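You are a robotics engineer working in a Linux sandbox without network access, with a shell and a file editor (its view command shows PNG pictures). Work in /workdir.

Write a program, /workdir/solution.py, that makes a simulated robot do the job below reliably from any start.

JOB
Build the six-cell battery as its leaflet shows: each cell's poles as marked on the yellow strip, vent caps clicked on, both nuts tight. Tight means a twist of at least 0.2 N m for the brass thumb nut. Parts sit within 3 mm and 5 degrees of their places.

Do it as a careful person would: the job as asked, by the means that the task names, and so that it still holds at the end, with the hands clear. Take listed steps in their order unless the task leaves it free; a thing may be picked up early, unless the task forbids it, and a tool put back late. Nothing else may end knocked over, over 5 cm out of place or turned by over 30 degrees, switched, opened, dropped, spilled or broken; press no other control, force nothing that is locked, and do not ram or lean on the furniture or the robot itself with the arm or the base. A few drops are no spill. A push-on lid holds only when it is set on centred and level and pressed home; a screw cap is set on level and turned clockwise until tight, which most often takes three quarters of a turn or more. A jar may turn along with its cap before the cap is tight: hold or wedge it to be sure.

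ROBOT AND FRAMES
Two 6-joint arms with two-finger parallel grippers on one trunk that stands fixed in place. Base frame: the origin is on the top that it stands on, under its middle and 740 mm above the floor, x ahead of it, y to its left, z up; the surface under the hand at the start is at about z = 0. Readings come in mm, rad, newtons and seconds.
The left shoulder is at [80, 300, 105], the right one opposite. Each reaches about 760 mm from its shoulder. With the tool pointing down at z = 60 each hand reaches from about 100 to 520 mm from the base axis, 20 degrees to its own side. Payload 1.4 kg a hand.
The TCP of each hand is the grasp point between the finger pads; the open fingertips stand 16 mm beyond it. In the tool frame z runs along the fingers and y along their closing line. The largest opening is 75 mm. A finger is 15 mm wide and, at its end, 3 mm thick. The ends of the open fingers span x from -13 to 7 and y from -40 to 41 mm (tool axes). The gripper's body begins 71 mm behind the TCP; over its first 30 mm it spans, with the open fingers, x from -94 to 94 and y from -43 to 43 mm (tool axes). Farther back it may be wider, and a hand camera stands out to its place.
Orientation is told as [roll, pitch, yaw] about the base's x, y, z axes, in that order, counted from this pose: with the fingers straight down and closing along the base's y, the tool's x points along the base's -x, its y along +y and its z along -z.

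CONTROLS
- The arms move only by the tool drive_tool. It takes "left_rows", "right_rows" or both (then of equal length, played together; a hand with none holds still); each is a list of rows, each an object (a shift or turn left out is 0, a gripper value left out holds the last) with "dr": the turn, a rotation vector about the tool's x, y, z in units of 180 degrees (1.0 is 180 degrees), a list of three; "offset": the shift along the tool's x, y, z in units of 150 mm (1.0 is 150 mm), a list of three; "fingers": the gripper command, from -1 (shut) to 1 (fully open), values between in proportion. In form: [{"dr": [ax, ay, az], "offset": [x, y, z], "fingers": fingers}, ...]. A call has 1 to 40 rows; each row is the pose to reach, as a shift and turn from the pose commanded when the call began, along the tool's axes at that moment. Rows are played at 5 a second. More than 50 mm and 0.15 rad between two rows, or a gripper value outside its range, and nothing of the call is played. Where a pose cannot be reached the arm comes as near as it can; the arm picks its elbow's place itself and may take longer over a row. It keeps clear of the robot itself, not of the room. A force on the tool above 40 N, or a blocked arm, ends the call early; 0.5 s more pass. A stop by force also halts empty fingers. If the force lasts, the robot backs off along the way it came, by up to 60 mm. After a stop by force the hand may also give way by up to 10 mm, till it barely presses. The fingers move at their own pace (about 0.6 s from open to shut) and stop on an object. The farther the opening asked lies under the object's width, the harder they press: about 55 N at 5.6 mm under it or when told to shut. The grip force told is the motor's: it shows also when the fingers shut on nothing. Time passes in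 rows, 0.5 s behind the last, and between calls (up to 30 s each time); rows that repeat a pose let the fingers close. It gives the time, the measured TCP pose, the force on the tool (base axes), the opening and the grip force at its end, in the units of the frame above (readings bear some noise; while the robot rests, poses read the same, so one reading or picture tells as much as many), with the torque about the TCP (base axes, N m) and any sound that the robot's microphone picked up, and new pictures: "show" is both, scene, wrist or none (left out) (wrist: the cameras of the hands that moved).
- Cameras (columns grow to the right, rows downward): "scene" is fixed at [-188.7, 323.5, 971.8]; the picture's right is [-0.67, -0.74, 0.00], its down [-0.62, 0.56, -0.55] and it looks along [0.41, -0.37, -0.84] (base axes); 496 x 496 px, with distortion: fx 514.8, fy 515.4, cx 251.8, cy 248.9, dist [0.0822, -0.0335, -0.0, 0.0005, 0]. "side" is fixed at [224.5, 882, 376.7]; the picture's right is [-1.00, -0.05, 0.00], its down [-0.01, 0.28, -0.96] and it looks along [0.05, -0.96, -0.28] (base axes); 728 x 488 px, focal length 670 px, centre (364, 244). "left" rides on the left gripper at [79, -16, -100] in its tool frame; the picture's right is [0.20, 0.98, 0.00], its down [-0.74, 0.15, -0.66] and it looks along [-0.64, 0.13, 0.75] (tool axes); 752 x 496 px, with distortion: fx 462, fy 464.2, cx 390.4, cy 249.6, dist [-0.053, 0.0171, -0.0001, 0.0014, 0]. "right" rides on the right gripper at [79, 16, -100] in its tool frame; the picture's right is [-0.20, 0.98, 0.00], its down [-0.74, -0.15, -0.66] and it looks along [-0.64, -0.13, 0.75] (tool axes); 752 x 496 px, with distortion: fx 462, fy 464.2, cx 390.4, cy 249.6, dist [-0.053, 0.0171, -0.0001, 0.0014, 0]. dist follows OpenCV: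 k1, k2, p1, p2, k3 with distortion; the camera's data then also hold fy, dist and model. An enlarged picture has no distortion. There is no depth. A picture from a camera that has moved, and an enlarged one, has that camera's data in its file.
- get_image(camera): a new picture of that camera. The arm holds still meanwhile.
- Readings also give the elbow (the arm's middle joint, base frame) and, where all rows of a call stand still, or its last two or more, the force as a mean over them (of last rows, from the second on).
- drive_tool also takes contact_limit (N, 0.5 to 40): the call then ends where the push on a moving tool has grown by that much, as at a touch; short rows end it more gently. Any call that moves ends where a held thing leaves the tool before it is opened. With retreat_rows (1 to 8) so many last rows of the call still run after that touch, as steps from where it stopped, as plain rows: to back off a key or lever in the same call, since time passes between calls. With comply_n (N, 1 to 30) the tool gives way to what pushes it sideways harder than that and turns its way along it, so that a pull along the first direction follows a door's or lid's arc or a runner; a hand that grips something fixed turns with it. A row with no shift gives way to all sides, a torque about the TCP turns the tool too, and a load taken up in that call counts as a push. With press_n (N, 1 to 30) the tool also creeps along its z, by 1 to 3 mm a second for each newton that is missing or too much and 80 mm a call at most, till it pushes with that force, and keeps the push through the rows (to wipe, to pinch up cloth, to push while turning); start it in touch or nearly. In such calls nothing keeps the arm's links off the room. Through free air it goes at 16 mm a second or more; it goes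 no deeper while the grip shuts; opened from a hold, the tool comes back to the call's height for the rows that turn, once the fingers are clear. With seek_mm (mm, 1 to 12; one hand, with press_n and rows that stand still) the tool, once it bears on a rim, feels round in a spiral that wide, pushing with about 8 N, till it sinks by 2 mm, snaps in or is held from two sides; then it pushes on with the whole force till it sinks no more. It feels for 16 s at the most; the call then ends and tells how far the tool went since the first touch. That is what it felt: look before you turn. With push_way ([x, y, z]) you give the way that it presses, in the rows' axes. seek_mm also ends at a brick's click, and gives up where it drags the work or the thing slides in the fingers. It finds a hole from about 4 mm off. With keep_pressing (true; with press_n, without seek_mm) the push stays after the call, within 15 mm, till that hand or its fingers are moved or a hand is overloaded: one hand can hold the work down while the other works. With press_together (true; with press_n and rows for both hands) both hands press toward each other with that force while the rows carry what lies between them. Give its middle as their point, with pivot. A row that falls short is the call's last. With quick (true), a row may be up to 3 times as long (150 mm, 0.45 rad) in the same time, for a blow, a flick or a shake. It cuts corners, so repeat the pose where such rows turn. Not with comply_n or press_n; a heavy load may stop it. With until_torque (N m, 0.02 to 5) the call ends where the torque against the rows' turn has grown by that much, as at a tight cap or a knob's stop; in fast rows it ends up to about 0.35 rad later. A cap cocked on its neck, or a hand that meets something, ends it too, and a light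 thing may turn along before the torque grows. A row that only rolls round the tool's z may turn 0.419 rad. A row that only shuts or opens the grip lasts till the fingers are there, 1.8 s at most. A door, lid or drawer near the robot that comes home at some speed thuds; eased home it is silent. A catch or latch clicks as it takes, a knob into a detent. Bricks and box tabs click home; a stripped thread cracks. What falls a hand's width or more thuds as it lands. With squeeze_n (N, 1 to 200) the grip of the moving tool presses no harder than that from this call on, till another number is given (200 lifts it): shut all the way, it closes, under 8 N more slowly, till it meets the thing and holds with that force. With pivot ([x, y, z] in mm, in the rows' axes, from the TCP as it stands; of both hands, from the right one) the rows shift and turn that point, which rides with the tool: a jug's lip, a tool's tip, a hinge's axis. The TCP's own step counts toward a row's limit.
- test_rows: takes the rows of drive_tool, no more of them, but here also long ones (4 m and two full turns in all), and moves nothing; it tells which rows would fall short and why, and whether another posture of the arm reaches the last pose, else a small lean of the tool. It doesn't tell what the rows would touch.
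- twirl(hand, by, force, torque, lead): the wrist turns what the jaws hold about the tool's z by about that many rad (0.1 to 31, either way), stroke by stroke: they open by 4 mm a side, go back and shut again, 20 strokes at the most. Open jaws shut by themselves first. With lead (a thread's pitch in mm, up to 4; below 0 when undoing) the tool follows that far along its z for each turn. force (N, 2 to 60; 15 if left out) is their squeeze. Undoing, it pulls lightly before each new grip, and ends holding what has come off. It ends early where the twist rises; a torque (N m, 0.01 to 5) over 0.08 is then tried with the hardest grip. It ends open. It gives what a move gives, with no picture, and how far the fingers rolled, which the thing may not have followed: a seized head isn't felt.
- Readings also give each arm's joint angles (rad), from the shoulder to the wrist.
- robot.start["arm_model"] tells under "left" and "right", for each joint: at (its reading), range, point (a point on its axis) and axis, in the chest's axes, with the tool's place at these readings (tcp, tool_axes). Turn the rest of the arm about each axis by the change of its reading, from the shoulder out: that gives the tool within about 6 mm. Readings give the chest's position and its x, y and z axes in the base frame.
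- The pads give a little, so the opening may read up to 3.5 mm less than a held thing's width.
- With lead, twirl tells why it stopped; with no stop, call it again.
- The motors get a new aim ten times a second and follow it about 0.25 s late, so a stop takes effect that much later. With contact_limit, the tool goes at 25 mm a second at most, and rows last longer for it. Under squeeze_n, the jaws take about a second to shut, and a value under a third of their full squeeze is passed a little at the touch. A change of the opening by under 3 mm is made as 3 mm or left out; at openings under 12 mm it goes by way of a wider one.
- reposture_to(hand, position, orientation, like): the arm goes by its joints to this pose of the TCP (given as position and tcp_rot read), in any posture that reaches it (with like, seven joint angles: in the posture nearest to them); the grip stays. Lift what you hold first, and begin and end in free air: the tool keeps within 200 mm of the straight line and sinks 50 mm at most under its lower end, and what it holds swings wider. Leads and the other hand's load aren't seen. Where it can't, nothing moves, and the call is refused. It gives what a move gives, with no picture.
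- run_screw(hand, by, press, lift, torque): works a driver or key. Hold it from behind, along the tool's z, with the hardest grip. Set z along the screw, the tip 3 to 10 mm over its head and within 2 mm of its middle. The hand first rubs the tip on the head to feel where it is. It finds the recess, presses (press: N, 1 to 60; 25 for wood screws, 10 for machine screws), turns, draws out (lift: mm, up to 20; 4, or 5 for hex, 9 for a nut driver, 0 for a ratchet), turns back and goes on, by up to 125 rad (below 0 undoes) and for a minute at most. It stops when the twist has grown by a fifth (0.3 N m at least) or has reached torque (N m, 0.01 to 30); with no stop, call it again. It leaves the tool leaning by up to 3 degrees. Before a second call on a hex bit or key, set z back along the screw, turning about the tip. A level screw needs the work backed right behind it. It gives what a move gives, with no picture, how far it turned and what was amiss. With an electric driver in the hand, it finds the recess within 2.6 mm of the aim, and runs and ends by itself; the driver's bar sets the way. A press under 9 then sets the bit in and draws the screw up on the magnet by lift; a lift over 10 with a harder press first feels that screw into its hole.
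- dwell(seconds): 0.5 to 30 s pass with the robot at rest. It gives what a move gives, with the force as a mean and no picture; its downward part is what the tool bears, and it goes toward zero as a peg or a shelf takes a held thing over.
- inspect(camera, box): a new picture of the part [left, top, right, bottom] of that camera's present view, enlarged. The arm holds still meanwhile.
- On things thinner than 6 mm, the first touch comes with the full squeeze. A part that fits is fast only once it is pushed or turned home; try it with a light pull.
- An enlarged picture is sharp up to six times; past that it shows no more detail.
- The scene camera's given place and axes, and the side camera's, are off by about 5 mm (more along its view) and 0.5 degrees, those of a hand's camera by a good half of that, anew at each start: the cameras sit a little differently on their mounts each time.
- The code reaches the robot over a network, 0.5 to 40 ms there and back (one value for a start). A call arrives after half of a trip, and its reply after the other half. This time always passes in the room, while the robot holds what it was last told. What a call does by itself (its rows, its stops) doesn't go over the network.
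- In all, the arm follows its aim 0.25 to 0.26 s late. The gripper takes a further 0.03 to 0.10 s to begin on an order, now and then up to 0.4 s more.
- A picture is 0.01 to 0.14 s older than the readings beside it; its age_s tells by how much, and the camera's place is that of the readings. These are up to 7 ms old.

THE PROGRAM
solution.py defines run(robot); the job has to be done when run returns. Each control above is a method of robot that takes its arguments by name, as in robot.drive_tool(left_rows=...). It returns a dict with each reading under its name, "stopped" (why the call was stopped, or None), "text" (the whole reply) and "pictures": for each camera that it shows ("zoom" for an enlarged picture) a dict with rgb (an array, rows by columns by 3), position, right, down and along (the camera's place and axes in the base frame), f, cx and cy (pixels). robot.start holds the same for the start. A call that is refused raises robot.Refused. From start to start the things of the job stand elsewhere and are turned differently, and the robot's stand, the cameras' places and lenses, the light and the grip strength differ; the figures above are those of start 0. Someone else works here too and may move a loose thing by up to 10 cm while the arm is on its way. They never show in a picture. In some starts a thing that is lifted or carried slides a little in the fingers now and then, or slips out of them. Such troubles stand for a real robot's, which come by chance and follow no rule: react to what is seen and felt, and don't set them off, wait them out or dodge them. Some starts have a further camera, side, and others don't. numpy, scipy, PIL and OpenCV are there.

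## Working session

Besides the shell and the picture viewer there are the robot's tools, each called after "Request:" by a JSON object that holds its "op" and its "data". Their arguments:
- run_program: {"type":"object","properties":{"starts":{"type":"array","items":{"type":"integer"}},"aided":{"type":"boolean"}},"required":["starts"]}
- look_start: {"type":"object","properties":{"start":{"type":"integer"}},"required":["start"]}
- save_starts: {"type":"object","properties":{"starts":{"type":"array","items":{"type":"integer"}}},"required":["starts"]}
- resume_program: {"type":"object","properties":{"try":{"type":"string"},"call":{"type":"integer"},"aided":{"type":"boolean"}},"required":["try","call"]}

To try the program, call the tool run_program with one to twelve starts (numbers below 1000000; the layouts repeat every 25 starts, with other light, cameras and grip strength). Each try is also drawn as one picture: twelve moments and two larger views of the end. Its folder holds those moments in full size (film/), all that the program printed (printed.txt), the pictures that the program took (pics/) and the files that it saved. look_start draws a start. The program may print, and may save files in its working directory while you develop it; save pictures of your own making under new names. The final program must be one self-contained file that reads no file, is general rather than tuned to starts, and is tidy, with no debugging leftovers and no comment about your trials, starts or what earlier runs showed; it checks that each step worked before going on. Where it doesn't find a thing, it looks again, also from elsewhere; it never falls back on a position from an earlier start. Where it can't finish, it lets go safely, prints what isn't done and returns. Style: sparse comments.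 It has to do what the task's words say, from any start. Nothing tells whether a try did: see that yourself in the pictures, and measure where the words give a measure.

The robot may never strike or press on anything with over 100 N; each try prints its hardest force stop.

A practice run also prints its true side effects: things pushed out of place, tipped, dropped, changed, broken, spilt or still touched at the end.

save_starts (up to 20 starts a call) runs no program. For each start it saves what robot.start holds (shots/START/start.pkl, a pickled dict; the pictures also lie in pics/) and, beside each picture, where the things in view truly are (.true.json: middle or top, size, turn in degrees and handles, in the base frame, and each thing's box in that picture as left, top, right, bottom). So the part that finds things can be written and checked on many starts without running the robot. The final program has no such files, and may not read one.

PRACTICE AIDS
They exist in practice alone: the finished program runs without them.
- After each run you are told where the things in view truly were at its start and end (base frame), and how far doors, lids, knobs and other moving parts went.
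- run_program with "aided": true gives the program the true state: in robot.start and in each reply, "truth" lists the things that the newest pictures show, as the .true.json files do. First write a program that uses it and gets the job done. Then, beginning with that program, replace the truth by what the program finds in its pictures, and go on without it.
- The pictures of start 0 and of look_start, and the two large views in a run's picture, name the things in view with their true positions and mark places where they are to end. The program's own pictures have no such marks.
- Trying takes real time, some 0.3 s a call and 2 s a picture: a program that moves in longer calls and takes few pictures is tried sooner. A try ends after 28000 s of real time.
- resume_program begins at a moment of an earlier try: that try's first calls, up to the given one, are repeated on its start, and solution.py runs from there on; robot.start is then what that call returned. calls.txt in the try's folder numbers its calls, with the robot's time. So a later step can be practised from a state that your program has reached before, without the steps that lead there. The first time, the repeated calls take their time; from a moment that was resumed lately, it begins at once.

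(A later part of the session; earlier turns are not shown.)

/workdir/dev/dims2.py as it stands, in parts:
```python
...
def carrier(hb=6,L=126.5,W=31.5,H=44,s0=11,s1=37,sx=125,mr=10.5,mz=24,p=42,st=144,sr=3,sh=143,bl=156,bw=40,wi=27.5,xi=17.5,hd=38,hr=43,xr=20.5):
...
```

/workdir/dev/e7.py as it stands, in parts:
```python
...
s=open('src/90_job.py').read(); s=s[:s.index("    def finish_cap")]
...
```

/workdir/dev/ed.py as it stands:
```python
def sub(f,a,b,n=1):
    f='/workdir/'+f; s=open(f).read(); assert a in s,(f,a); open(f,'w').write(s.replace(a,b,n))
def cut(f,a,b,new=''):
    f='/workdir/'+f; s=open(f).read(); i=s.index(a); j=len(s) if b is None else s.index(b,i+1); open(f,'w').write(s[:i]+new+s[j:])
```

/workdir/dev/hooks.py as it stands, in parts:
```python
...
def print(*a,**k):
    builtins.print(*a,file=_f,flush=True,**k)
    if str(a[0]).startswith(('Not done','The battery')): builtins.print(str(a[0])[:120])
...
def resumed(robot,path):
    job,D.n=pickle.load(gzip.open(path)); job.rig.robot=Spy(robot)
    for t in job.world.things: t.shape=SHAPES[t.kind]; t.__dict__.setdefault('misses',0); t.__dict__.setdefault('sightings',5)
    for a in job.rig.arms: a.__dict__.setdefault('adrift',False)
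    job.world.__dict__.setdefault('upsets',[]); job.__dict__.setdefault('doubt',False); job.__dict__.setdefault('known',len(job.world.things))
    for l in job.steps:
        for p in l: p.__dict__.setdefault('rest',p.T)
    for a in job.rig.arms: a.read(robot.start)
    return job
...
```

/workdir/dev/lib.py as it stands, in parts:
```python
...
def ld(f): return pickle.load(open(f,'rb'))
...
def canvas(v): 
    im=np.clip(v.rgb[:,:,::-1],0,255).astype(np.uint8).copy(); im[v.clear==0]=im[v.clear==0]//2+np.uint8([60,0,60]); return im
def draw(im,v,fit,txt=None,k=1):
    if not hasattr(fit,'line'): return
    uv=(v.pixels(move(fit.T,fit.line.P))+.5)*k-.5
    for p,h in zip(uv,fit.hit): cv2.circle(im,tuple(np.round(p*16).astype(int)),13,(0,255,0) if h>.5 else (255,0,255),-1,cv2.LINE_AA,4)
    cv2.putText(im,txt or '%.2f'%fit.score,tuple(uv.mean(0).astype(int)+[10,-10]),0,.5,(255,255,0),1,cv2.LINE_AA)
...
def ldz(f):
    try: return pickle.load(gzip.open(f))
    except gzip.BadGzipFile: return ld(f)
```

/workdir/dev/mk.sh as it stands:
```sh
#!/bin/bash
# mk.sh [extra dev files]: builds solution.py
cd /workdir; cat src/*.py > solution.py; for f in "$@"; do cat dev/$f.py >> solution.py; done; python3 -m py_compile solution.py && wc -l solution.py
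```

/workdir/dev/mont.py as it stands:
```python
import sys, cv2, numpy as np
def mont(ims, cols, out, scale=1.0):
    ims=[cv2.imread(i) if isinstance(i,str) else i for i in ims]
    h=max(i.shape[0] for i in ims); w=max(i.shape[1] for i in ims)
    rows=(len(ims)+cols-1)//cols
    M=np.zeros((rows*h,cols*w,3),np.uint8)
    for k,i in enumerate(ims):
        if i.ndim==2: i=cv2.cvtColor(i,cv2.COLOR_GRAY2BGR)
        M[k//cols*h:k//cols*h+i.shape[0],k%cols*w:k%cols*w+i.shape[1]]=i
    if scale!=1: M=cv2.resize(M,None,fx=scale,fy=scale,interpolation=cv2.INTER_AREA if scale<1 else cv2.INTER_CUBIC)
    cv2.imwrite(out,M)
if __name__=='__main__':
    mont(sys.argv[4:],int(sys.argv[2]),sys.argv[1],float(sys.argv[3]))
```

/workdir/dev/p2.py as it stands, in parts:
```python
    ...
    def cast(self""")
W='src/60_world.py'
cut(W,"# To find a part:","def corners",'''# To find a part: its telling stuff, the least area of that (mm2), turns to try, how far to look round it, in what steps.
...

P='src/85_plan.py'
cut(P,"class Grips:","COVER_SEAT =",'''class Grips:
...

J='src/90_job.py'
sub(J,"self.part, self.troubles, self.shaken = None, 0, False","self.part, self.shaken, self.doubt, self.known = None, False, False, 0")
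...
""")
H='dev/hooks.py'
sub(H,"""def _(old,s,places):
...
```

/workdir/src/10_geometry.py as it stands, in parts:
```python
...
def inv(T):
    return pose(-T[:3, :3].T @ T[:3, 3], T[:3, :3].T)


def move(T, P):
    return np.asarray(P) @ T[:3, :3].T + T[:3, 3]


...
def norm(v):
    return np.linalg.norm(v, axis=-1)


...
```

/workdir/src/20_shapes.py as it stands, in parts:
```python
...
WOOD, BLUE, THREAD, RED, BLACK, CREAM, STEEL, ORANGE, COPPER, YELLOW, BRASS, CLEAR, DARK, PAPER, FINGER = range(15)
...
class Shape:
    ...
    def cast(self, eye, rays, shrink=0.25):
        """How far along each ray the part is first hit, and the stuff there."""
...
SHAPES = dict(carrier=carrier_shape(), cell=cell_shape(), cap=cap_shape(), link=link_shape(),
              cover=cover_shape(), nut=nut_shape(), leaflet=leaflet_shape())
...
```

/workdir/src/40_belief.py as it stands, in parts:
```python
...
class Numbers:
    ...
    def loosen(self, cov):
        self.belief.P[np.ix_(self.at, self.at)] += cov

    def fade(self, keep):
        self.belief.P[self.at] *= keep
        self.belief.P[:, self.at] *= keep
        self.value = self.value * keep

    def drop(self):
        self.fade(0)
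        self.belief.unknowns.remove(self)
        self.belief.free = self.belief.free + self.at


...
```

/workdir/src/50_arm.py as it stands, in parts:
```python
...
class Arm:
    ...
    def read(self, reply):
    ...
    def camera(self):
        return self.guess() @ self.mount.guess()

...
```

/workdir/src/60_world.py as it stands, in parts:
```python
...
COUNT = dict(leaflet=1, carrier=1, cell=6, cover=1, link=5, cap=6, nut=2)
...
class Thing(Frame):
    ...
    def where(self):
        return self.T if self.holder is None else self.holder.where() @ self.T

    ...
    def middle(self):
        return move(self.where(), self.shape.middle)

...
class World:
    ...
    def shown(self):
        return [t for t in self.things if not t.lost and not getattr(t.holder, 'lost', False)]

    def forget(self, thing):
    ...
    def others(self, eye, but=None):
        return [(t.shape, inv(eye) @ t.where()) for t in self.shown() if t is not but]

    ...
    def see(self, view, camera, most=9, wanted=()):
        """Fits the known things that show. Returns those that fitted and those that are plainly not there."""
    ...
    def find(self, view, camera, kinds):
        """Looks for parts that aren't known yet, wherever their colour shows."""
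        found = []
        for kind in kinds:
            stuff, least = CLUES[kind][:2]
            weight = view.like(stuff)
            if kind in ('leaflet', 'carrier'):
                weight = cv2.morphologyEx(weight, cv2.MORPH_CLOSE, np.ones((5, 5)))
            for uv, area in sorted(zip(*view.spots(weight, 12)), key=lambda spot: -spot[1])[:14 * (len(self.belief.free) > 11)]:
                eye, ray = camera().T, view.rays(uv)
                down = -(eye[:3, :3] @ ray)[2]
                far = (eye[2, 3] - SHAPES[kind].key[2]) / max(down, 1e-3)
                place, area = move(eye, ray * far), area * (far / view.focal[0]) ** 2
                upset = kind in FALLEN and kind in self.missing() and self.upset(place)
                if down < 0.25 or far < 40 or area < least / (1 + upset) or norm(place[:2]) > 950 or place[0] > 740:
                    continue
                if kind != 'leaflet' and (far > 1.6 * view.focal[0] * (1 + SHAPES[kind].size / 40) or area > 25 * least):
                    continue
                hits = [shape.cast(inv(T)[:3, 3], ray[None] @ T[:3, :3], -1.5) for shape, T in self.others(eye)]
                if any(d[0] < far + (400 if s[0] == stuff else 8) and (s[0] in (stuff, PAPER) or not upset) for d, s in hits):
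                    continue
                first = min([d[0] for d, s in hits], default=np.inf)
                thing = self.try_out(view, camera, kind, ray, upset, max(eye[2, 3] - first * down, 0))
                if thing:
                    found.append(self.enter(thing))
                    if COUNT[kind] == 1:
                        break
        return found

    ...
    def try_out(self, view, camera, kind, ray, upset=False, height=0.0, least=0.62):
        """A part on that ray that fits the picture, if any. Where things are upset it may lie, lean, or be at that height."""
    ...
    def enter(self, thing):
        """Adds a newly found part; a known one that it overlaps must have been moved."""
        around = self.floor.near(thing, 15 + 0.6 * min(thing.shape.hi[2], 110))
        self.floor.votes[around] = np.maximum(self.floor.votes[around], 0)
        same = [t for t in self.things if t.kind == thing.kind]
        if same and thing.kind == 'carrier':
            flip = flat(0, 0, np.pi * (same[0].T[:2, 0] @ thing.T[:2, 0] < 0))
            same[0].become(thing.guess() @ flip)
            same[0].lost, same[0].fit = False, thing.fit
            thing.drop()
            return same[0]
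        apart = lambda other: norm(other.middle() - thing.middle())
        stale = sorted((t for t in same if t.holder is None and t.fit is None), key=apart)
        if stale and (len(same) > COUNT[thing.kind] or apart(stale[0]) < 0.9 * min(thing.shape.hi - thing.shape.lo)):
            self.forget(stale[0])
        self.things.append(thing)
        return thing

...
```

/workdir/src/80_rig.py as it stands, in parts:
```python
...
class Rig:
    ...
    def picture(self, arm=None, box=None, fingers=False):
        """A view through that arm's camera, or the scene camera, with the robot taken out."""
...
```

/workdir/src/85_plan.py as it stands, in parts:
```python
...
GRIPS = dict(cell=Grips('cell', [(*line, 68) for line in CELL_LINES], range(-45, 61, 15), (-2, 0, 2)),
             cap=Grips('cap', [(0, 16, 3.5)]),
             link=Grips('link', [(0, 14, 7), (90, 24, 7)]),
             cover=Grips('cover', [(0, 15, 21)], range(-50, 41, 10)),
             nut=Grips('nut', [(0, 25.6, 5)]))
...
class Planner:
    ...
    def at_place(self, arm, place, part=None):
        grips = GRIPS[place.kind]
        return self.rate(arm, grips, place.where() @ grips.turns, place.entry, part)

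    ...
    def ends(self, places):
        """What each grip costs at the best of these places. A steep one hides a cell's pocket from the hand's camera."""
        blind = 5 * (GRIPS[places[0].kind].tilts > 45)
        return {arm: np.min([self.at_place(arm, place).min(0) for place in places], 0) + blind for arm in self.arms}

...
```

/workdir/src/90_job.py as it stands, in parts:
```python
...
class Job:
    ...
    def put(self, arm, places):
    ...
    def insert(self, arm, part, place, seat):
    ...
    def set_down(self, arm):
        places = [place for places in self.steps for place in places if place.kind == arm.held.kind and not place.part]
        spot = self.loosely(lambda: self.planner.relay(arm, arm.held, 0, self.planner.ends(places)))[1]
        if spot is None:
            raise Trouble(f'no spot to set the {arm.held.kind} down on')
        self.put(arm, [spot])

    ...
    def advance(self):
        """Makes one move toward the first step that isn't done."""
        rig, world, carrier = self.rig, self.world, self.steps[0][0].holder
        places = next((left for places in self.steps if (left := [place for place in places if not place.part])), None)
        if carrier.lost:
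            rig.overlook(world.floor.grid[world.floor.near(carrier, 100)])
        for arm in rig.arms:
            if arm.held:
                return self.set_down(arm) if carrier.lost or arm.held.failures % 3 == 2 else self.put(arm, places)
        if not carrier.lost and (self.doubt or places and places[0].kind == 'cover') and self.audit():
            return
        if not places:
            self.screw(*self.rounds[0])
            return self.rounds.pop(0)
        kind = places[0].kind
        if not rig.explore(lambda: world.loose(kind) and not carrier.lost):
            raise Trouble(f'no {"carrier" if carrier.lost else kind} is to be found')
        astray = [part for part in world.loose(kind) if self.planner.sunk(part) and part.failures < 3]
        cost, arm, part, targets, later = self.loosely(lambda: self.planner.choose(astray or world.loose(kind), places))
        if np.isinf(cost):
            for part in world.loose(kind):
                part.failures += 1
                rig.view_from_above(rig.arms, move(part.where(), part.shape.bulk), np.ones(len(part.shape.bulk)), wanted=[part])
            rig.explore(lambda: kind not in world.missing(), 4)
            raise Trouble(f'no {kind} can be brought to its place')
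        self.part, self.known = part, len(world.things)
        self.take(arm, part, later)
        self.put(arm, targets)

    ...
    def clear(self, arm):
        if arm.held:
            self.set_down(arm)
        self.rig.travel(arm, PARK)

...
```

```bash
cd /workdir; sed -n 38,52p runs/029_start2/calls.txt | cut -c1-200; cat runs/029_start2/pics/056_right.json; ls runs/029_start2/pics | wc -l; grep -c "look" runs/029_start2/log.txt; cat src/20_shapes.py
```

```text
38 66.3 s drive_tool
39 67.2 s drive_tool
40 68.7 s drive_tool
41 71.0 s drive_tool
42 71.7 s drive_tool
43 72.8 s drive_tool
44 74.1 s drive_tool
45 74.2 s get_image
46 83.0 s drive_tool
47 83.0 s get_image
48 96.3 s drive_tool
49 96.3 s get_image
50 106.8 s drive_tool
51 106.8 s get_image
52 110.0 s drive_tool
{"position": [153.9, -125.5, 274.6], "right": [-0.476, 0.8783, 0.0455], "down": [0.4878, 0.2207, 0.8446], "along": [0.7317, 0.4243, -0.5334], "f": 462.0, "cx": 390.4, "cy": 249.6, "fy": 464.2, "dist": [-0.053, 0.0171, -0.0001, 0.0014, 0], "model": "radial", "age_s": 0.043}142
71


# ---------------------------------------------------------------- the parts' shapes (mm)

WOOD, BLUE, THREAD, RED, BLACK, CREAM, STEEL, ORANGE, COPPER, YELLOW, BRASS, CLEAR, DARK, PAPER, FINGER = range(15)

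PITCH, FLOOR, RIM, STUD, STUD_TOP = 42.0, 7.6, 45.5, 143.0, 143.0
LID, COLLAR, NOZZLE, POST_TOP, POST = 90.0, 93.0, 96.3, 105.0, 17.5
LINK_TOP, PLATE = 23.0, 5.0


class Shape:
    """A part's solids, and sample points on the edges that show in a picture."""

    def __init__(self, step):
        self.step, self.boxes, self.rods, self.edges = step, [], [], []

    def _add(self, P, along, n1, n2, radius, inner, outer, hint):
        rows = [np.broadcast_to(np.asarray(v, float), P.shape) for v in (along, n1, n2, hint)]
        self.edges.append(np.c_[P, *rows, np.tile([radius, inner, outer], (len(P), 1))])

    def _dots(self, a, b):
        a, b = np.asarray(a, float), np.asarray(b, float)
        n = max(1, round(norm(b - a) / self.step))
        return a + ((np.arange(n) + 0.5) / n)[:, None] * (b - a), unit(b - a)

    def corner(self, a, b, n1, n2, stuff, radius=0.0):
        self._add(*self._dots(a, b), n1, n2, radius, stuff, -1, np.add(n1, n2))

    def border(self, a, b, face, inner, outer, outward):
        self._add(*self._dots(a, b), face, face, 0, inner, outer, outward)

    def solid(self, lo, hi, stuff):
        self.boxes.append(np.r_[np.minimum(lo, hi), np.maximum(lo, hi), stuff])

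    def box(self, lo, hi, stuff, radius=0.0, without=(), solid=True):
        """without: outward normals of the faces that lie against something and have no edges."""
        ends = np.array([np.minimum(lo, hi) + radius, np.maximum(lo, hi) - radius])
        if solid:
            self.solid(ends[0] - 0.5 * radius, ends[1] + 0.5 * radius, stuff)
        for k in range(3):
            i, j = (k + 1) % 3, (k + 2) % 3
            for si, sj in ((0, 0), (0, 1), (1, 0), (1, 1)):
                n1, n2 = np.eye(3)[i] * (2 * si - 1), np.eye(3)[j] * (2 * sj - 1)
                if not any(n1 @ w > 0.5 or n2 @ w > 0.5 for w in without):
                    e = ends.copy()
                    e[:, i], e[:, j] = ends[si, i], ends[sj, j]
                    self.corner(e[0], e[1], n1, n2, stuff, radius)

    def _round(self, r, face):
        n = int(np.clip(2 * np.pi * r / self.step * 1.5, 8, 36))
        u = np.roll(np.abs(face), 1)
        t = np.arange(n)[:, None] * 2 * np.pi / n
        out = np.cos(t) * u + np.sin(t) * np.cross(face, u)
        return out, np.cross(face, out)

    def disc(self, centre, r, face, inner, outer, hole=False):
        out, along = self._round(r, face)
        self._add(centre + r * out, along, face, face, 0, inner, outer, -out if hole else out)

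    def rim(self, centre, r, face, stuff, radius=0.0):
        out, along = self._round(r, face)
        self._add(centre + (r - radius) * out - radius * face, along, face, out, radius, stuff, -1, face + out)

    def rod(self, x, y, z0, z1, r, stuff, sides=True):
        self.rods.append([x, y, z0, z1, r, stuff])
        for s in (-1, 1) if sides else ():
            self._add(*self._dots((x, y, z0), (x, y, z1)), 0, 0, s * r, stuff, -1, 0)

    def done(self, key):
        self.key = np.array(key, float)
        self.boxes = np.array(self.boxes, np.float32).reshape(-1, 7)
        self.rods = np.array(self.rods, np.float32).reshape(-1, 6)
        self.edges = np.vstack(self.edges)
        r = self.rods
        self.hull = np.vstack([self.boxes[:, :6], np.c_[r[:, :2] - r[:, 4:5], r[:, 2], r[:, :2] + r[:, 4:5], r[:, 3]]])
        self.lo, self.hi = self.hull[:, :3].min(0), self.hull[:, 3:].max(0)
        self.middle, self.size = (self.lo + self.hi) / 2, norm(self.hi - self.lo) / 2
        lines = [np.linspace(a, b, 2 + int((b - a) / 27)) for a, b in zip(self.lo, self.hi)]
        self.bulk = np.stack(np.meshgrid(*lines), -1).reshape(-1, 3)
        return self

    def laid(self, axis, deg):
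        """The pose of the part when tipped about a level axis, over the origin and touching the table."""
        R, rims = turn(axis * deg * DEG), self.edges[self.edges[:, 12:15].any(1)]
        return pose(np.r_[-R[:2] @ self.middle, (rims[:, 15] - rims[:, :3] @ R[2]).max()], R) if deg else np.eye(4)

    def cast(self, eye, rays, shrink=0.25):
        """How far along each ray the part is first hit, and the stuff there."""
        eye, d = eye.astype(np.float32), rays.astype(np.float32) + np.float32(1e-9)
        b, r = self.boxes, self.rods
        near, far = np.float32(0), np.float32(np.inf)
        for k in range(3):
            t0, t1 = (b[:, k] + shrink - eye[k]) / d[:, k, None], (b[:, k + 3] - shrink - eye[k]) / d[:, k, None]
            near, far = np.maximum(near, np.minimum(t0, t1)), np.minimum(far, np.maximum(t0, t1))
        hits = np.where(near < far, near, np.inf)
        e = eye[:2] - r[:, :2]
        a = (d[:, :2] ** 2).sum(1)[:, None]
        mid = -(d[:, :2] @ e.T) / a
        off = d[:, :1] * e[:, 1] - d[:, 1:2] * e[:, 0]
        half = np.sqrt(np.maximum(a * (r[:, 4] - shrink) ** 2 - off ** 2, 0)) / a
        t0, t1 = (r[:, 2] + shrink - eye[2]) / d[:, 2:], (r[:, 3] - shrink - eye[2]) / d[:, 2:]
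        near, far = np.maximum(mid - half, np.minimum(t0, t1)), np.minimum(mid + half, np.maximum(t0, t1))
        hits = np.c_[hits, np.where((near < far) & (near > 0), near, np.inf)]
        return hits.min(1), np.r_[b[:, 6], r[:, 5]].astype(int)[hits.argmin(1)]

    def outline(self, eye):
        """Edge points that face the eye: place, direction, way out, stuff inside and outside (-1: behind)."""
        E = self.edges
        P, along, n1, n2, hint, radius = E[:, :3], E[:, 3:6], E[:, 6:9], E[:, 9:12], E[:, 12:15], E[:, 15]
        view = unit(P - eye)
        out = unit(np.cross(along, view))
        side = ~hint.any(1)
        out *= np.where(side, np.sign(radius), np.where((out * hint).sum(1) < 0, -1, 1))[:, None]
        f1, f2 = (n1 * view).sum(1) < 0, (n2 * view).sum(1) < 0
        inner, outer = E[:, 16].astype(int), E[:, 17].astype(int)
        crease = f1 & f2 & (outer < 0)
        keep = (f1 | f2 | side) & ~(crease & (radius > 0.6)) & (norm(np.cross(along, view)) > 0.15)
        keep &= (outer < 0) | ((n1 * view).sum(1) < -0.2)
        P = P + np.abs(radius)[:, None] * np.where(crease[:, None], unit(hint), out)
        return P[keep], along[keep], out[keep], inner[keep], np.where(crease, inner, outer)[keep]


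def cell_shape():
    s = Shape(3.0)
    s.box((-16, -26, 0), (16, 26, 78), CREAM, 1.5, [Z])
    s.box((-16, -10, 78), (16, 10, LID), CREAM, 0.5, [Y, -Y, -Z])
    s.rod(0, 0, LID, NOZZLE - 2, 4.5, CREAM, False)
    s.rod(0, 0, LID, NOZZLE, 3.0, CREAM, False)
    s.disc((0, 0, NOZZLE), 2.5, Z, DARK, CREAM)
    for k, stuff in ((-1, RED), (1, BLACK)):
        s.box((-16, 10 * k, 78), (16, 26 * k, LID), stuff, 0.5, [-k * Y, -Z])
        s.border((-16, 10 * k, LID), (16, 10 * k, LID), Z, stuff, CREAM, -k * Y)
        s.border((-16, 26 * k, 78.2), (16, 26 * k, 78.2), k * Y, stuff, CREAM, -Z)
        for j in (-1, 1):
            s.border((16 * j, 10 * k, 78), (16 * j, 10 * k, LID), j * X, stuff, CREAM, -k * Y)
            s.border((16 * j, 10 * k, 78.2), (16 * j, 26 * k, 78.2), j * X, stuff, CREAM, -Z)
        s.rod(0, POST * k, LID, COLLAR, 6, stuff, False)
        s.rod(0, POST * k, COLLAR, 100.5, 3.5, STEEL)
        s.rod(0, POST * k, 100.5, POST_TOP, 2.2, STEEL, False)
        s.rim((0, POST * k, POST_TOP), 2, Z, STEEL)
    return s.done((0, -18, 88))


def carrier_shape():
    s = Shape(5.0)
    half, wide = 126.4, 31.4
    s.box((-156, -40, 1.5), (156, 40, FLOOR), BLUE, 0.5, [-Z])
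    s.box((-half, -wide, FLOOR), (half, wide, RIM), BLUE, 0, [-Z], False)
    for k in (-1, 1):
        s.solid((-half, wide * k, FLOOR), (half, 26.6 * k, 42.5), BLUE)
        s.solid((-half, wide * k, FLOOR), (half, 30 * k, RIM - 0.5), BLUE)
        s.rod(STUD * k, 0, 12, STUD_TOP - 15, 2.9, STEEL)
    for i in range(7):
        x = (i - 3) * PITCH
        s.solid((max(x - 4.4, -half), -27, FLOOR), (min(x + 4.4, half), 27, 42.5), BLUE)
    for i in range(6):
        x = (i - 2.5) * PITCH
        for k in (-1, 1):
            s.corner((x + 16.6 * k, -23, 41.5), (x + 16.6 * k, 23, 41.5), -k * X, Z, BLUE)
            s.corner((x - 13, 26.6 * k, 41.5), (x + 13, 26.6 * k, 41.5), -k * Y, Z, BLUE)
    s.step = 1.1
    for k in (-1, 1):
        s.rod(STUD * k, 0, STUD_TOP - 15, STUD_TOP - 2, 2.9, THREAD)
        s.rim((STUD * k, 0, STUD_TOP), 1.8, Z, THREAD)
    return s.done((0, 0, 25))


def link_shape():
    s = Shape(1.5)
    s.box((-29, -7, 0), (29, 7, 3.7), COPPER)
    s.box((-11.9, -6.9, 2.5), (11.9, 6.9, LINK_TOP), ORANGE, 1.5, [-Z])
    for k in (-1, 1):
        s.disc((PITCH / 2 * k, 0, 3.7), 4.3, Z, COPPER, -2, hole=True)
        s.disc((PITCH / 2 * k, 0, 0), 4.3, -Z, COPPER, -2, hole=True)
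    return s.done((0, 0, 12))


def cap_shape():
    s = Shape(1.2)
    s.rod(0, 0, 5, 14.5, 7.9, YELLOW)
    s.rod(0, 0, 0, 15.7, 7.5, YELLOW, False)
    s.rim((0, 0, 16.1), 7.9, Z, YELLOW, 1.6)
    s.rim((0, 0, 0), 7.5, -Z, YELLOW)
    s.disc((0, 0, 16.1), 0.9, Z, DARK, YELLOW)
    s.disc((0, 0, 0), 4.7, -Z, YELLOW, YELLOW, hole=True)
    return s.done((0, 0, 9))


def nut_shape():
    s = Shape(1.5)
    s.rod(0, 0, 6.6, 15.4, 12.7, BRASS)
    s.rod(0, 0, 0, 7, 6.75, BRASS, False)
    s.rim((0, 0, 16), 12.45, Z, BRASS)
    s.rim((0, 0, 6.3), 12.7, -Z, BRASS)
    s.rim((0, 0, 0.7), 6.75, -Z, BRASS)
    s.step = 3.0
    s.disc((0, 0, 16), 3.3, Z, DARK, BRASS)
    s.disc((0, 0, 0), 3.1, -Z, DARK, BRASS)
    return s.done((0, 0, 11))


def cover_shape():
    s = Shape(3.0)
    s.box((-49.8, -7.5, 24), (49.8, 7.5, 40), BLACK, 2.0)
    for k in (-1, 1):
        s.box((36.2 * k, -7.4, PLATE - 1), (49.8 * k, 7.4, 25), BLACK, 1.0, [Z, -Z])
        s.disc((STUD * k, 0, PLATE), 4.2, Z, CLEAR, -2, hole=True)
    s.step = 7.0
    s.box((-156, -28, 0), (156, 28, PLATE), CLEAR)
    return s.done((0, 0, 27))


def leaflet_shape():
    s = Shape(10.0)
    s.box((0, -215.5, 0), (2, 215.5, 305), PAPER)
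    return s.done((0, 0, 152))


SHAPES = dict(carrier=carrier_shape(), cell=cell_shape(), cap=cap_shape(), link=link_shape(),
              cover=cover_shape(), nut=nut_shape(), leaflet=leaflet_shape())

# One finger, y counted from its inner face: the outline that its camera sees, and two convex pieces that hold it.
FINGER_LINE = np.array([(6.2, 22.5, -47.6), (6.1, 7.7, -11.5), (5.9, 2.6, 16), (5.9, 0.1, 16), (-4.9, 0.1, 16),
                        (-17.3, 0.15, 2.5), (-51.9, 2.4, -36.1)])
FINGER_PIECES = [np.array([(6, 0, 16), (6, 2.7, 16), (-5, 0, 16), (-5, 2.7, 16), (6, 0, -12), (6, 7.8, -12), (-30, 0, -12),
                           (-30, 3, -12)]),
                 np.array([(6, 0, -11), (6, 7.7, -11), (-30, 0, -11), (6, 23, -48), (6, 0, -48), (-62, 1, -48), (6, 25, -80),
                           (6, 0, -80), (-80, 1, -70), (-60, 20, -70)])]


def finger_shape(opening):
    s = Shape(1.5)
    s.solid((0, 0, -200), (1, 1, -199), BLACK)
    for side in (-1, 1):
        line = (FINGER_LINE + (0, opening / 2, 0)) * (1, side, 1)
        for a, b, out in zip(line, line[1:], (Y * side, Y * side, Z, -X, -X, -X)):
            s.border(a, b, unit(X - Z), FINGER, WOOD, out)
    return s.done((0, 0, 0))


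def camera_mount(side):
    R = np.array([[0.2029, -0.7386, -0.6429], [0.9792, 0.153, 0.1332], [0, -0.6565, 0.7543]])
    return pose((78.65, -16.35 * side, -99.7), square(np.diag([1, side, 1]) @ R @ np.diag([side, 1, 1])))


def beads(*stops):
    """Balls (x, y, z, radius) strung closely along a line of such balls."""
    stops = np.array(stops, float)
    counts = [int(norm(b[:3] - a[:3]) / (a[3] + b[3] + 3) * 1.4) + 1 for a, b in zip(stops, stops[1:])]
    return np.vstack([np.linspace(a, b, n, endpoint=False) for a, b, n in zip(stops, stops[1:], counts)] + [stops[-1]])


FINGER_BALLS = np.vstack([beads((4.5, 1.4, 14.6, 1.5), (2.5, 4, -11, 4), (-3, 13, -52, 12)),
                          beads((-3.5, 1.4, 14.6, 1.5), (-15, 2.3, 1.5, 2.5), (-46, 5, -35, 5), (-76, 11, -60, 11)),
                          beads((-6, 3, -2, 3), (-28, 12, -50, 12)), [(-50, 12, -56, 11)]])


def hand_balls(side):
    rails = [beads((x, -34, -74, 15), (x, 34, -74, 15)) for x in (-76, -44, -12)]
    return np.vstack(rails + [beads((-44, 0, -105, 34), (-44, 0, -190, 34)), [(-78, 0, -98, 20)],
                              beads((-5, -4 * side, -120, 11), (62, -14 * side, -110, 10)), [(85, -17 * side, -107, 21)]])


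POLE_BALLS = beads((-2, 0, 15, 60), (-5, 0, 85, 44), (-150, 0, 620, 32))
```

```bash
cd /workdir; cat > dev/re.py <<'E'
E
rm dev/re.py; cat > dev/replay.py <<'E'
from lib import *
import json
class Fake:
    def __init__(s,d):
        s.d=d; calls=[l.split() for l in open(d+'/calls.txt') if l.split()[0].isdigit()]
        s.log=ld(d+'/log.pkl'); first=s.log[0]['n']
        ns=[int(c[0]) for c in calls if c[3] in('get_image','inspect') and int(c[0])>=first-1]
        fs=sorted(glob.glob(d+'/pics/*.png'),key=lambda f:int(os.path.basename(f).split('_')[0])); fs=[f for f in fs if not os.path.basename(f).startswith('000')]
        s.files=dict(zip(ns[::-1],fs[::-1])); s.n=None
    def shot(s):
        f=s.files[s.n]; j=json.load(open(f[:-4]+'.json')); j['rgb']=cv2.imread(f)[:,:,::-1]; return j
    def get_image(s,camera): return dict(pictures={camera:s.shot()})
    def inspect(s,camera,box): return dict(pictures=dict(zoom=s.shot()))
    def goto(s,job,n):
        s.n=n; job.rig.robot=s; last=None
        for a in job.rig.arms:
            e=[l for l in s.log if l['arm']==a.name and l['n']<n]
            if e:
                if abs(a.q-e[-1]['q']).max()>2e-4: a.slack.fade(0.); a.slack.T=np.eye(4); a.slack.loosen(a.SLACK)
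                a.q,a.width=e[-1]['q'],e[-1]['w']
        name=os.path.basename(s.files[n])[:-4].split('_',1)[1]
        return {a.name:a for a in job.rig.arms}.get(name)
def load(f):
    job,n=ldz(f)
    for t in job.world.things: t.shape=SHAPES[t.kind]; t.__dict__.setdefault('misses',0); t.__dict__.setdefault('sightings',5)
    job.world.__dict__.setdefault('upsets',[])
    for a in job.rig.arms: a.__dict__.setdefault('adrift',False)
    return job
E
cat > dev/t30.py <<'E'
from replay import *
d='../runs/029_start2'; job=load(d+'/job0049.pkl'); F=Fake(d); W=job.world
print(list(F.files.items())[-3:])
for t in W.things[-2:]: W.forget(t)
print(W.upsets)
old=World.fit; seen=[]
def fit(s,view,camera,thing,*a):
    f=old(s,view,camera,thing,*a)
    if thing not in s.things and thing.kind=='cell': seen.append(f); print('  try',move(camera().T@f.T,thing.shape.middle).round(),(camera().T@f.T)[2,:3],'%.2f sh %.2f su %.1f'%(f.score,f.share,f.surprise))
    return f
World.fit=fit
ims=[]
for n in (45,49,106,108,110):
    if n not in F.files: continue
    print(n); arm=F.goto(job,n); seen.clear(); v=job.rig.picture(arm); W.see(v,arm.camera,10); k=len(W.things); W.find(v,arm.camera,['cell'])
    im=canvas(v)
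    for f in sorted(seen,key=lambda f:-f.score)[:4]: draw(im,v,f)
    ims.append(im)
    for t in W.things[k:]: print('FOUND',t.middle()); W.things.remove(t); t.drop()
cv2.imwrite('m1.png',np.vstack([np.hstack(ims[:2]),np.hstack(ims[2:4])]))
E
cd dev; export OMP_NUM_THREADS=1; python3 t30.py 2>&1 | head -120
```

```text
[(49, '../runs/029_start2/pics/062_right.png'), (47, '../runs/029_start2/pics/059_right.png'), (45, '../runs/029_start2/pics/056_right.png')]
[(array([256.08, -65.7 ]), 250), (array([345.34,   7.66]), 250)]
45
  try [322. -52.  26.] [ 0. -1.  0.] 0.62 sh 0.75 su 1.5
  try [316. -47.  26.] [-0. -1. -0.] 0.18 sh 0.74 su 8.1
  try [371. -88.  16.] [-1.  0. -0.] 0.20 sh 0.65 su 0.2
  try [406. -52.  16.] [-1. -0. -0.] 0.15 sh 0.71 su 1.1
  try [334. -33.  16.] [ 1.  0. -0.] 0.20 sh 0.96 su 1.6
  try [340. -34.  16.] [ 1.  0. -0.] 0.21 sh 0.96 su 0.1
  try [322. -51.  25.] [ 0.   -1.    0.03] 0.62 sh 0.76 su 1.1
  try [322. -52.  26.] [ 0.   -1.    0.03] 0.62 sh 0.76 su 0.0
  try [304. -57.  48.] [-0.08 -1.   -0.06] 0.23 sh 0.65 su 7.1
  try [368. -87.  14.] [-0.99 -0.09  0.1 ] 0.26 sh 0.64 su 0.5
  try [327. -33.  10.] [ 0.96  0.18 -0.19] 0.26 sh 0.86 su 3.2
  try [417. -45.  17.] [-0.89 -0.23 -0.39] 0.21 sh 0.64 su 3.8
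  try [334. -27.  23.] [ 0.98  0.07 -0.2 ] 0.13 sh 0.98 su 4.3
  try [304. 318.  53.] [ 0. -0.  1.] 0.20 sh 0.56 su 0.1
  try [317. 346.  54.] [-0. -0.  1.] 0.20 sh 0.46 su 2.1
  try [351. -10.  26.] [ 0.  1. -0.] 0.11 sh 0.96 su 0.0
  try [384. -56.  26.] [ 0. -1. -0.] 0.33 sh 0.80 su 0.6
  try [365. -36.  26.] [ 0. -1.  0.] 0.19 sh 0.92 su 0.3
  try [392. -67.  16.] [-1. -0.  0.] 0.21 sh 0.77 su 0.3
  try [371. -87.  16.] [-1. -0.  0.] 0.20 sh 0.66 su 0.7
  try [321. -34.  16.] [ 1.  0. -0.] 0.22 sh 0.90 su 1.9
  try [319. -35.  16.] [ 1. -0.  0.] 0.20 sh 0.87 su 0.7
  try [318. -32.  38.] [ 0.99  0.02 -0.12] 0.12 sh 0.97 su 3.1
  try [343. -85.  36.] [-0.85  0.09  0.52] 0.18 sh 0.83 su 0.8
  try [400. -65.  12.] [-0.94 -0.31 -0.16] 0.23 sh 0.82 su 3.8
  try [333. -95.  33.] [-0.9   0.08  0.44] 0.20 sh 0.72 su 2.4
  try [316. -33.  15.] [ 0.94  0.24 -0.25] 0.12 sh 0.82 su 4.3
  try [369. -87.  15.] [-0.99  0.06  0.09] 0.23 sh 0.65 su 0.4
49
  try [ 242. -188.   54.] [0. 0. 1.] 0.75 sh 0.91 su 1.1
  try [ 242. -187.   53.] [0. 0. 1.] 0.71 sh 0.90 su 3.1
  try [ 227. -119.   26.] [-0. -1. -0.] 0.18 sh 0.31 su 0.3
  try [ 279. -148.   26.] [ 0. -1. -0.] 0.11 sh 0.26 su 0.6
  try [ 269. -175.   16.] [-1. -0. -0.] 0.35 sh 0.21 su 0.2
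  try [ 273. -152.   16.] [-1.  0. -0.] 0.14 sh 0.33 su 0.5
  try [ 205. -153.   16.] [ 1. -0.  0.] 0.20 sh 0.46 su 1.6
  try [ 256. -121.   16.] [ 1. -0.  0.] 0.24 sh 0.61 su 1.5
  try [ 242. -188.   54.] [-0.    0.01  1.  ] 0.72 sh 0.89 su 0.3
  try [ 242. -188.   54.] [0. 0. 1.] 0.71 sh 0.91 su 0.0
  try [ 247. -189.   53.] [-0.19 -0.03  0.98] 0.18 sh 0.43 su 2.8
  try [ 234. -152.   49.] [-0.01 -0.84  0.54] 0.43 sh 0.49 su 0.6
  try [ 234. -155.   50.] [-0.02 -0.82  0.58] 0.42 sh 0.56 su 0.9
  try [ 270. -178.   13.] [-1.   -0.08  0.05] 0.14 sh 0.19 su 1.1
  try [ 236. -155.   52.] [-0.05 -0.81  0.58] 0.37 sh 0.56 su 3.5
  try [ 234. -157.   53.] [-0.02 -0.8   0.59] 0.44 sh 0.62 su 0.6
  try [ 239. -188.   45.] [ 0.16 -0.02  0.99] 0.11 sh 0.36 su 6.2
  try [ 216. -221.  127.] [ 0.78  0.06 -0.63] 0.23 sh 0.72 su 2.3
  try [ 240. -148.  137.] [ 0.88  0.08 -0.46] 0.28 sh 0.84 su 0.4
  try [ 232. -146.  136.] [-0.84 -0.02 -0.54] 0.13 sh 0.86 su 2.2
  try [ 221. -148.  139.] [-0.93  0.07 -0.36] 0.08 sh 0.85 su 5.6
  try [ 254. -232.  116.] [ 0.03 -0.95 -0.3 ] 0.22 sh 0.43 su 4.3
  try [ 242. -148.  129.] [ 0.82  0.14 -0.55] 0.21 sh 0.82 su 0.8
  try [313. -88.  53.] [ 0. -0.  1.] 0.15 sh 0.89 su 3.7
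  try [322. -50.  25.] [ 0. -1.  0.] 0.69 sh 0.80 su 3.0
  try [384. -56.  26.] [ 0. -1. -0.] 0.33 sh 0.59 su 0.3
  try [378. -64.  16.] [-1.  0.  0.] 0.25 sh 0.59 su 3.0
  try [374. -78.  16.] [-1. -0. -0.] 0.30 sh 0.51 su 3.3
  try [327. -24.  16.] [ 1. -0. -0.] 0.19 sh 0.84 su 0.4
  try [314. -36.  16.] [ 1.  0. -0.] 0.21 sh 0.96 su 2.1
  try [323. -50.  25.] [ 0.   -1.    0.02] 0.72 sh 0.81 su 1.0
  try [323. -50.  25.] [ 0.   -1.    0.02] 0.72 sh 0.81 su 0.0
  try [375. -70.  22.] [-1.  0. -0.] 0.24 sh 0.60 su 0.6
  try [332. -16.   5.] [ 0.99 -0.1  -0.04] 0.25 sh 0.85 su 5.2
  try [321. -81.  47.] [ 0.01 -0.84  0.54] 0.15 sh 0.78 su 0.2
  try [388. -53.  26.] [ 0.02 -0.99 -0.11] 0.37 sh 0.56 su 1.3
  try [389. -53.  25.] [ 0.02 -0.99 -0.11] 0.36 sh 0.57 su 0.2
  try [316. -57.  42.] [ 0.9  -0.01  0.44] 0.19 sh 0.92 su 0.1
FOUND [ 242.14 -187.3    52.88]
FOUND [322.46 -50.27  26.  ]
106
  try [ 370. -208.   54.] [0. 0. 1.] 0.46 sh 0.76 su 1.3
  try [ 370. -208.   54.] [0. 0. 1.] 0.45 sh 0.76 su 4.8
  try [ 385. -197.   26.] [ 0. -1.  0.] 0.52 sh 0.37 su 0.1
  try [ 391. -196.   26.] [-0. -1.  0.] 0.26 sh 0.30 su 9.9
  try [ 374. -176.   16.] [-1. -0. -0.] 0.14 sh 0.35 su 4.6
  try [ 374. -235.   17.] [ 1. -0.  0.] 0.25 sh 0.61 su 0.8
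  try [ 393. -198.   16.] [ 1. -0.  0.] 0.14 sh 0.25 su 3.1
  try [ 370. -209.   63.] [ 0. -0.  1.] 0.82 sh 0.74 su 1.6
  try [ 370. -209.   63.] [ 0. -0.  1.] 0.82 sh 0.74 su 0.0
  try [ 370. -193.   63.] [-0.47  0.06  0.88] 0.40 sh 0.69 su 2.1
  try [ 370. -193.   64.] [-0.47  0.06  0.88] 0.41 sh 0.69 su 0.0
  try [ 412. -208.   54.] [ 0.19 -0.93  0.31] 0.21 sh 0.21 su 11.8
  try [ 384. -199.   27.] [-0.06 -1.    0.03] 0.50 sh 0.35 su 0.5
  try [ 383. -200.   27.] [-0.09 -0.99  0.07] 0.41 sh 0.41 su 0.4
  try [ 370. -209.   62.] [0. 0. 1.] 0.76 sh 0.70 su 4.7
  try [ 370. -209.   63.] [ 0. -0.  1.] 0.82 sh 0.74 su 0.0
  try [ 376. -206.   63.] [-0.04  0.18  0.98] 0.53 sh 0.82 su 13.6
  try [ 370. -209.   63.] [0. 0. 1.] 0.83 sh 0.74 su 7.6
  try [ 370. -209.   63.] [ 0. -0.  1.] 0.83 sh 0.74 su 0.2
  try [ 370. -209.   63.] [ 0. -0.  1.] 0.82 sh 0.74 su 0.0
  try [ 370. -193.   64.] [-0.47  0.06  0.88] 0.38 sh 0.69 su 0.7
  try [ 370. -193.   65.] [-0.47  0.06  0.88] 0.43 sh 0.69 su 0.1
  try [ 372. -222.   66.] [0.48 0.   0.88] 0.36 sh 0.83 su 0.2
  try [ 372. -222.   66.] [0.47 0.   0.88] 0.36 sh 0.83 su 0.0
  try [ 373. -206.   66.] [-0.07  0.16  0.99] 0.36 sh 0.72 su 11.6
  try [ 370. -209.   63.] [0. 0. 1.] 0.83 sh 0.74 su 5.0
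  try [ 413. -204.   69.] [ 0.01 -0.93  0.36] 0.10 sh 0.46 su 13.4
  try [ 386. -208.   55.] [-0.26 -0.96 -0.  ] 0.42 sh 0.52 su 8.0
  try [ 385. -208.   56.] [-0.09 -1.    0.01] 0.36 sh 0.43 su 1.9
  try [ 382. -294.   54.] [-0. -0.  1.] 0.46 sh 0.82 su 3.1
  try [ 382. -294.   54.] [-0. -0.  1.] 0.51 sh 0.82 su 5.0
  try [ 242. -187.   53.] [0. 0. 1.] 0.78 sh 0.87 su 0.5
  try [ 242. -187.   53.] [0. 0. 1.] 0.78 sh 0.90 su 3.2
  try [ 208. -126.   26.] [ 0. -1.  0.] 0.15 sh 0.41 su 0.3
  try [ 220. -121.   26.] [-0. -1.  0.] 0.11 sh 0.46 su 3.9
  try [ 243. -196.   16.] [-1.  0.  0.] 0.09 sh 0.51 su 0.5
  try [ 178. -181.   16.] [ 1. -0. -0.] 0.11 sh 0.33 su 3.6
  try [ 168. -186.   16.] [ 1. -0. -0.] 0.10 sh 0.37 su 1.8
  try [ 242. -187.   53.] [-0.  0.  1.] 0.83 sh 0.67 su 0.2
  try [ 242. -187.   53.] [-0.  0.  1.] 0.81 sh 0.80 su 0.0
  try [ 259. -181.   53.] [-0.59 -0.1   0.8 ] 0.15 sh 0.48 su 1.5
  try [ 227. -184.   54.] [ 0.55 -0.1   0.83] 0.13 sh 0.16 su 2.1
  try [ 258. -183.   53.] [-0.45 -0.05  0.89] 0.30 sh 0.60 su 0.7
  try [ 241. -190.   36.] [ 0.09 -0.01  1.  ] 0.33 sh 0.47 su 10.9
  try [ 238. -187.   46.] [-0.02  0.01  1.  ] 0.69 sh 0.29 su 20.0
  try [ 230. -150.   45.] [-0.04 -0.86  0.51] 0.27 sh 0.38 su 2.7
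  try [ 244. -190.  118.] [-0.02 -0.08 -1.  ] 0.31 sh 0.74 su 15.4
```

```bash
cd /workdir; cat dev/ed.py; cat > dev/p3.py <<'E'
from ed import *
f='src/60_world.py'
cut(f,"                hits = [shape.cast(inv(T)[:3, 3], ray[None] @ T[:3, :3], -1.5) for shape, T in self.others(eye)]","                thing = self.try_out(view","""                first, explained = np.inf, False
                for other in self.shown():
                    T = inv(eye) @ other.where()
                    (depth,), (made_of,) = other.shape.cast(inv(T)[:3, 3], ray[None] @ T[:3, :3], -1.5)
                    alike = made_of == stuff or other.kind == kind and other.fit and other.fit.score > 0.6
                    explained |= depth < far + 400 if alike else depth < far + 8 and (made_of == PAPER or not upset)
                    first = min(first, depth)
                if explained:
                    continue
""")
cut(f,"        apart = lambda other: norm(other.middle() - thing.middle())","        self.things.append(thing)","""        same.sort(key=lambda other: norm(other.middle() - thing.middle()))
        stale = [other for other in same if other.holder is None and other.fit is None]
        if same and norm(same[0].middle() - thing.middle()) < 0.9 * min(thing.shape.hi - thing.shape.lo):
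            if same[0] not in stale:
                thing.drop()
                return same[0]
            self.forget(same[0])
        elif stale and len(same) > COUNT[thing.kind]:
            self.forget(stale[0])
""")
f='src/85_plan.py'
sub(f,"""        blind = 5 * (GRIPS[places[0].kind].tilts > 45)
        return {arm: np.min([self.at_place(arm, place).min(0) for place in places], 0) + blind for arm in self.arms}""",
"""        costs = {arm: [self.at_place(arm, place).min(0) + 5 * (GRIPS[place.kind].tilts > 45) for place in places] for arm in self.arms}
        return {arm: np.min(costs[arm] or [0], 0) for arm in self.arms}""")
f='src/90_job.py'
sub(f,"""                return self.set_down(arm) if carrier.lost or arm.held.failures % 3 == 2 else self.put(arm, places)""",
"""                due = places and places[0].kind == arm.held.kind and not carrier.lost
                return self.put(arm, places) if due and arm.held.failures % 3 < 2 else self.set_down(arm)""")
E
cd dev; python3 p3.py; cd ..; sed -n '/def find/,/def placings/p' src/60_world.py; dev/mk.sh hooks r_res
```

```text
def sub(f,a,b,n=1):
    f='/workdir/'+f; s=open(f).read(); assert a in s,(f,a); open(f,'w').write(s.replace(a,b,n))
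def cut(f,a,b,new=''):
    f='/workdir/'+f; s=open(f).read(); i=s.index(a); j=len(s) if b is None else s.index(b,i+1); open(f,'w').write(s[:i]+new+s[j:])
    def find(self, view, camera, kinds):
        """Looks for parts that aren't known yet, wherever their colour shows."""
        found = []
        for kind in kinds:
            stuff, least = CLUES[kind][:2]
            weight = view.like(stuff)
            if kind in ('leaflet', 'carrier'):
                weight = cv2.morphologyEx(weight, cv2.MORPH_CLOSE, np.ones((5, 5)))
            for uv, area in sorted(zip(*view.spots(weight, 12)), key=lambda spot: -spot[1])[:14 * (len(self.belief.free) > 11)]:
                eye, ray = camera().T, view.rays(uv)
                down = -(eye[:3, :3] @ ray)[2]
                far = (eye[2, 3] - SHAPES[kind].key[2]) / max(down, 1e-3)
                place, area = move(eye, ray * far), area * (far / view.focal[0]) ** 2
                upset = kind in FALLEN and kind in self.missing() and self.upset(place)
                if down < 0.25 or far < 40 or area < least / (1 + upset) or norm(place[:2]) > 950 or place[0] > 740:
                    continue
                if kind != 'leaflet' and (far > 1.6 * view.focal[0] * (1 + SHAPES[kind].size / 40) or area > 25 * least):
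                    continue
                first, explained = np.inf, False
                for other in self.shown():
                    T = inv(eye) @ other.where()
                    (depth,), (made_of,) = other.shape.cast(inv(T)[:3, 3], ray[None] @ T[:3, :3], -1.5)
                    alike = made_of == stuff or other.kind == kind and other.fit and other.fit.score > 0.6
                    explained |= depth < far + 400 if alike else depth < far + 8 and (made_of == PAPER or not upset)
                    first = min(first, depth)
                if explained:
                    continue
                thing = self.try_out(view, camera, kind, ray, upset, max(eye[2, 3] - first * down, 0))
                if thing:
                    found.append(self.enter(thing))
                    if COUNT[kind] == 1:
                        break
        return found

    def placings(self, view, eye, kind, ray, rests, height):
2518 solution.py
```

```bash
cd /workdir; python3 - <<'E'
import sys; sys.path.insert(0,'dev')
from ed import *
sub('dev/hooks.py',"    for a in job.rig.arms: a.read(robot.start)","""    for i,t in list(enumerate(job.world.things))[::-1]:
        if t.holder is None and any(o.kind==t.kind and norm(o.middle()-t.middle())<8 for o in job.world.things[:i]): job.world.things.remove(t); t.drop(); job.known=min(job.known,22)
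    for a in job.rig.arms: a.read(robot.start)""")
E
dev/mk.sh hooks r_res
```

```text
2520 solution.py
```

Request:
{"op": "resume_program", "data": {"try": "023_start2", "call": 41}}

```text
start 2: the program ran to its end; ended at 1017 s after 383 calls; force stops 0; side effects: none; picture: runs/030_start2/film.png
truly, at the start (base frame, mm): blue cell carrier middle [360.0, -240.0, 72.0], turned -83.0 degrees; wet cell middle [203.0, -324.0, 53.0], turned -33.0 degrees; wet cell middle [135.0, -112.0, 53.0], turned 86.0 degrees; wet cell middle [244.0, -77.0, 53.0], turned -51.0 degrees; wet cell middle [230.0, -197.0, 53.0], turned -165.0 degrees; wet cell middle [335.0, -4.0, 53.0], turned -137.0 degrees; wet cell middle [466.0, 6.0, 53.0], turned -15.0 degrees; cell link middle [478.0, -563.0, 12.0], turned -143.0 degrees; cell link middle [388.0, -549.0, 12.0], turned 124.0 degrees; cell link middle [292.0, -461.0, 12.0], turned 16.0 degrees; cell link middle [318.0, -585.0, 12.0], turned -162.0 degrees; cell link middle [497.0, -448.0, 12.0], turned 60.0 degrees; clear cover middle [478.0, -210.0, 20.0], turned -95.0 degrees; vent cap middle [620.0, -596.0, 8.0], turned 145.0 degrees; vent cap middle [447.0, -448.0, 8.0], turned 53.0 degrees; vent cap middle [184.0, -600.0, 8.0], turned -162.0 degrees
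truly, at the end (base frame, mm): blue cell carrier middle [360.0, -240.0, 72.0], turned -83.0 degrees; wet cell middle [352.0, -178.0, 61.0], turned 97.0 degrees; wet cell middle [368.0, -303.0, 61.0], turned -83.0 degrees; wet cell middle [67.0, -71.0, 26.0], turned -78.0 degrees; wet cell middle [347.0, -137.0, 61.0], turned -83.0 degrees; wet cell middle [363.0, -261.0, 61.0], turned 97.0 degrees; wet cell middle [357.0, -219.0, 61.0], turned -83.0 degrees; cell link middle [478.0, -563.0, 12.0], turned -143.0 degrees; cell link middle [388.0, -549.0, 12.0], turned 124.0 degrees; cell link middle [292.0, -461.0, 12.0], turned 16.0 degrees; cell link middle [318.0, -585.0, 12.0], turned -162.0 degrees; cell link middle [497.0, -448.0, 12.0], turned 60.0 degrees; clear cover middle [478.0, -210.0, 20.0], turned -95.0 degrees; vent cap middle [620.0, -596.0, 8.0], turned 145.0 degrees; vent cap middle [447.0, -448.0, 8.0], turned 53.0 degrees; vent cap middle [184.0, -600.0, 8.0], turned -162.0 degrees
SystemError('too long')
```

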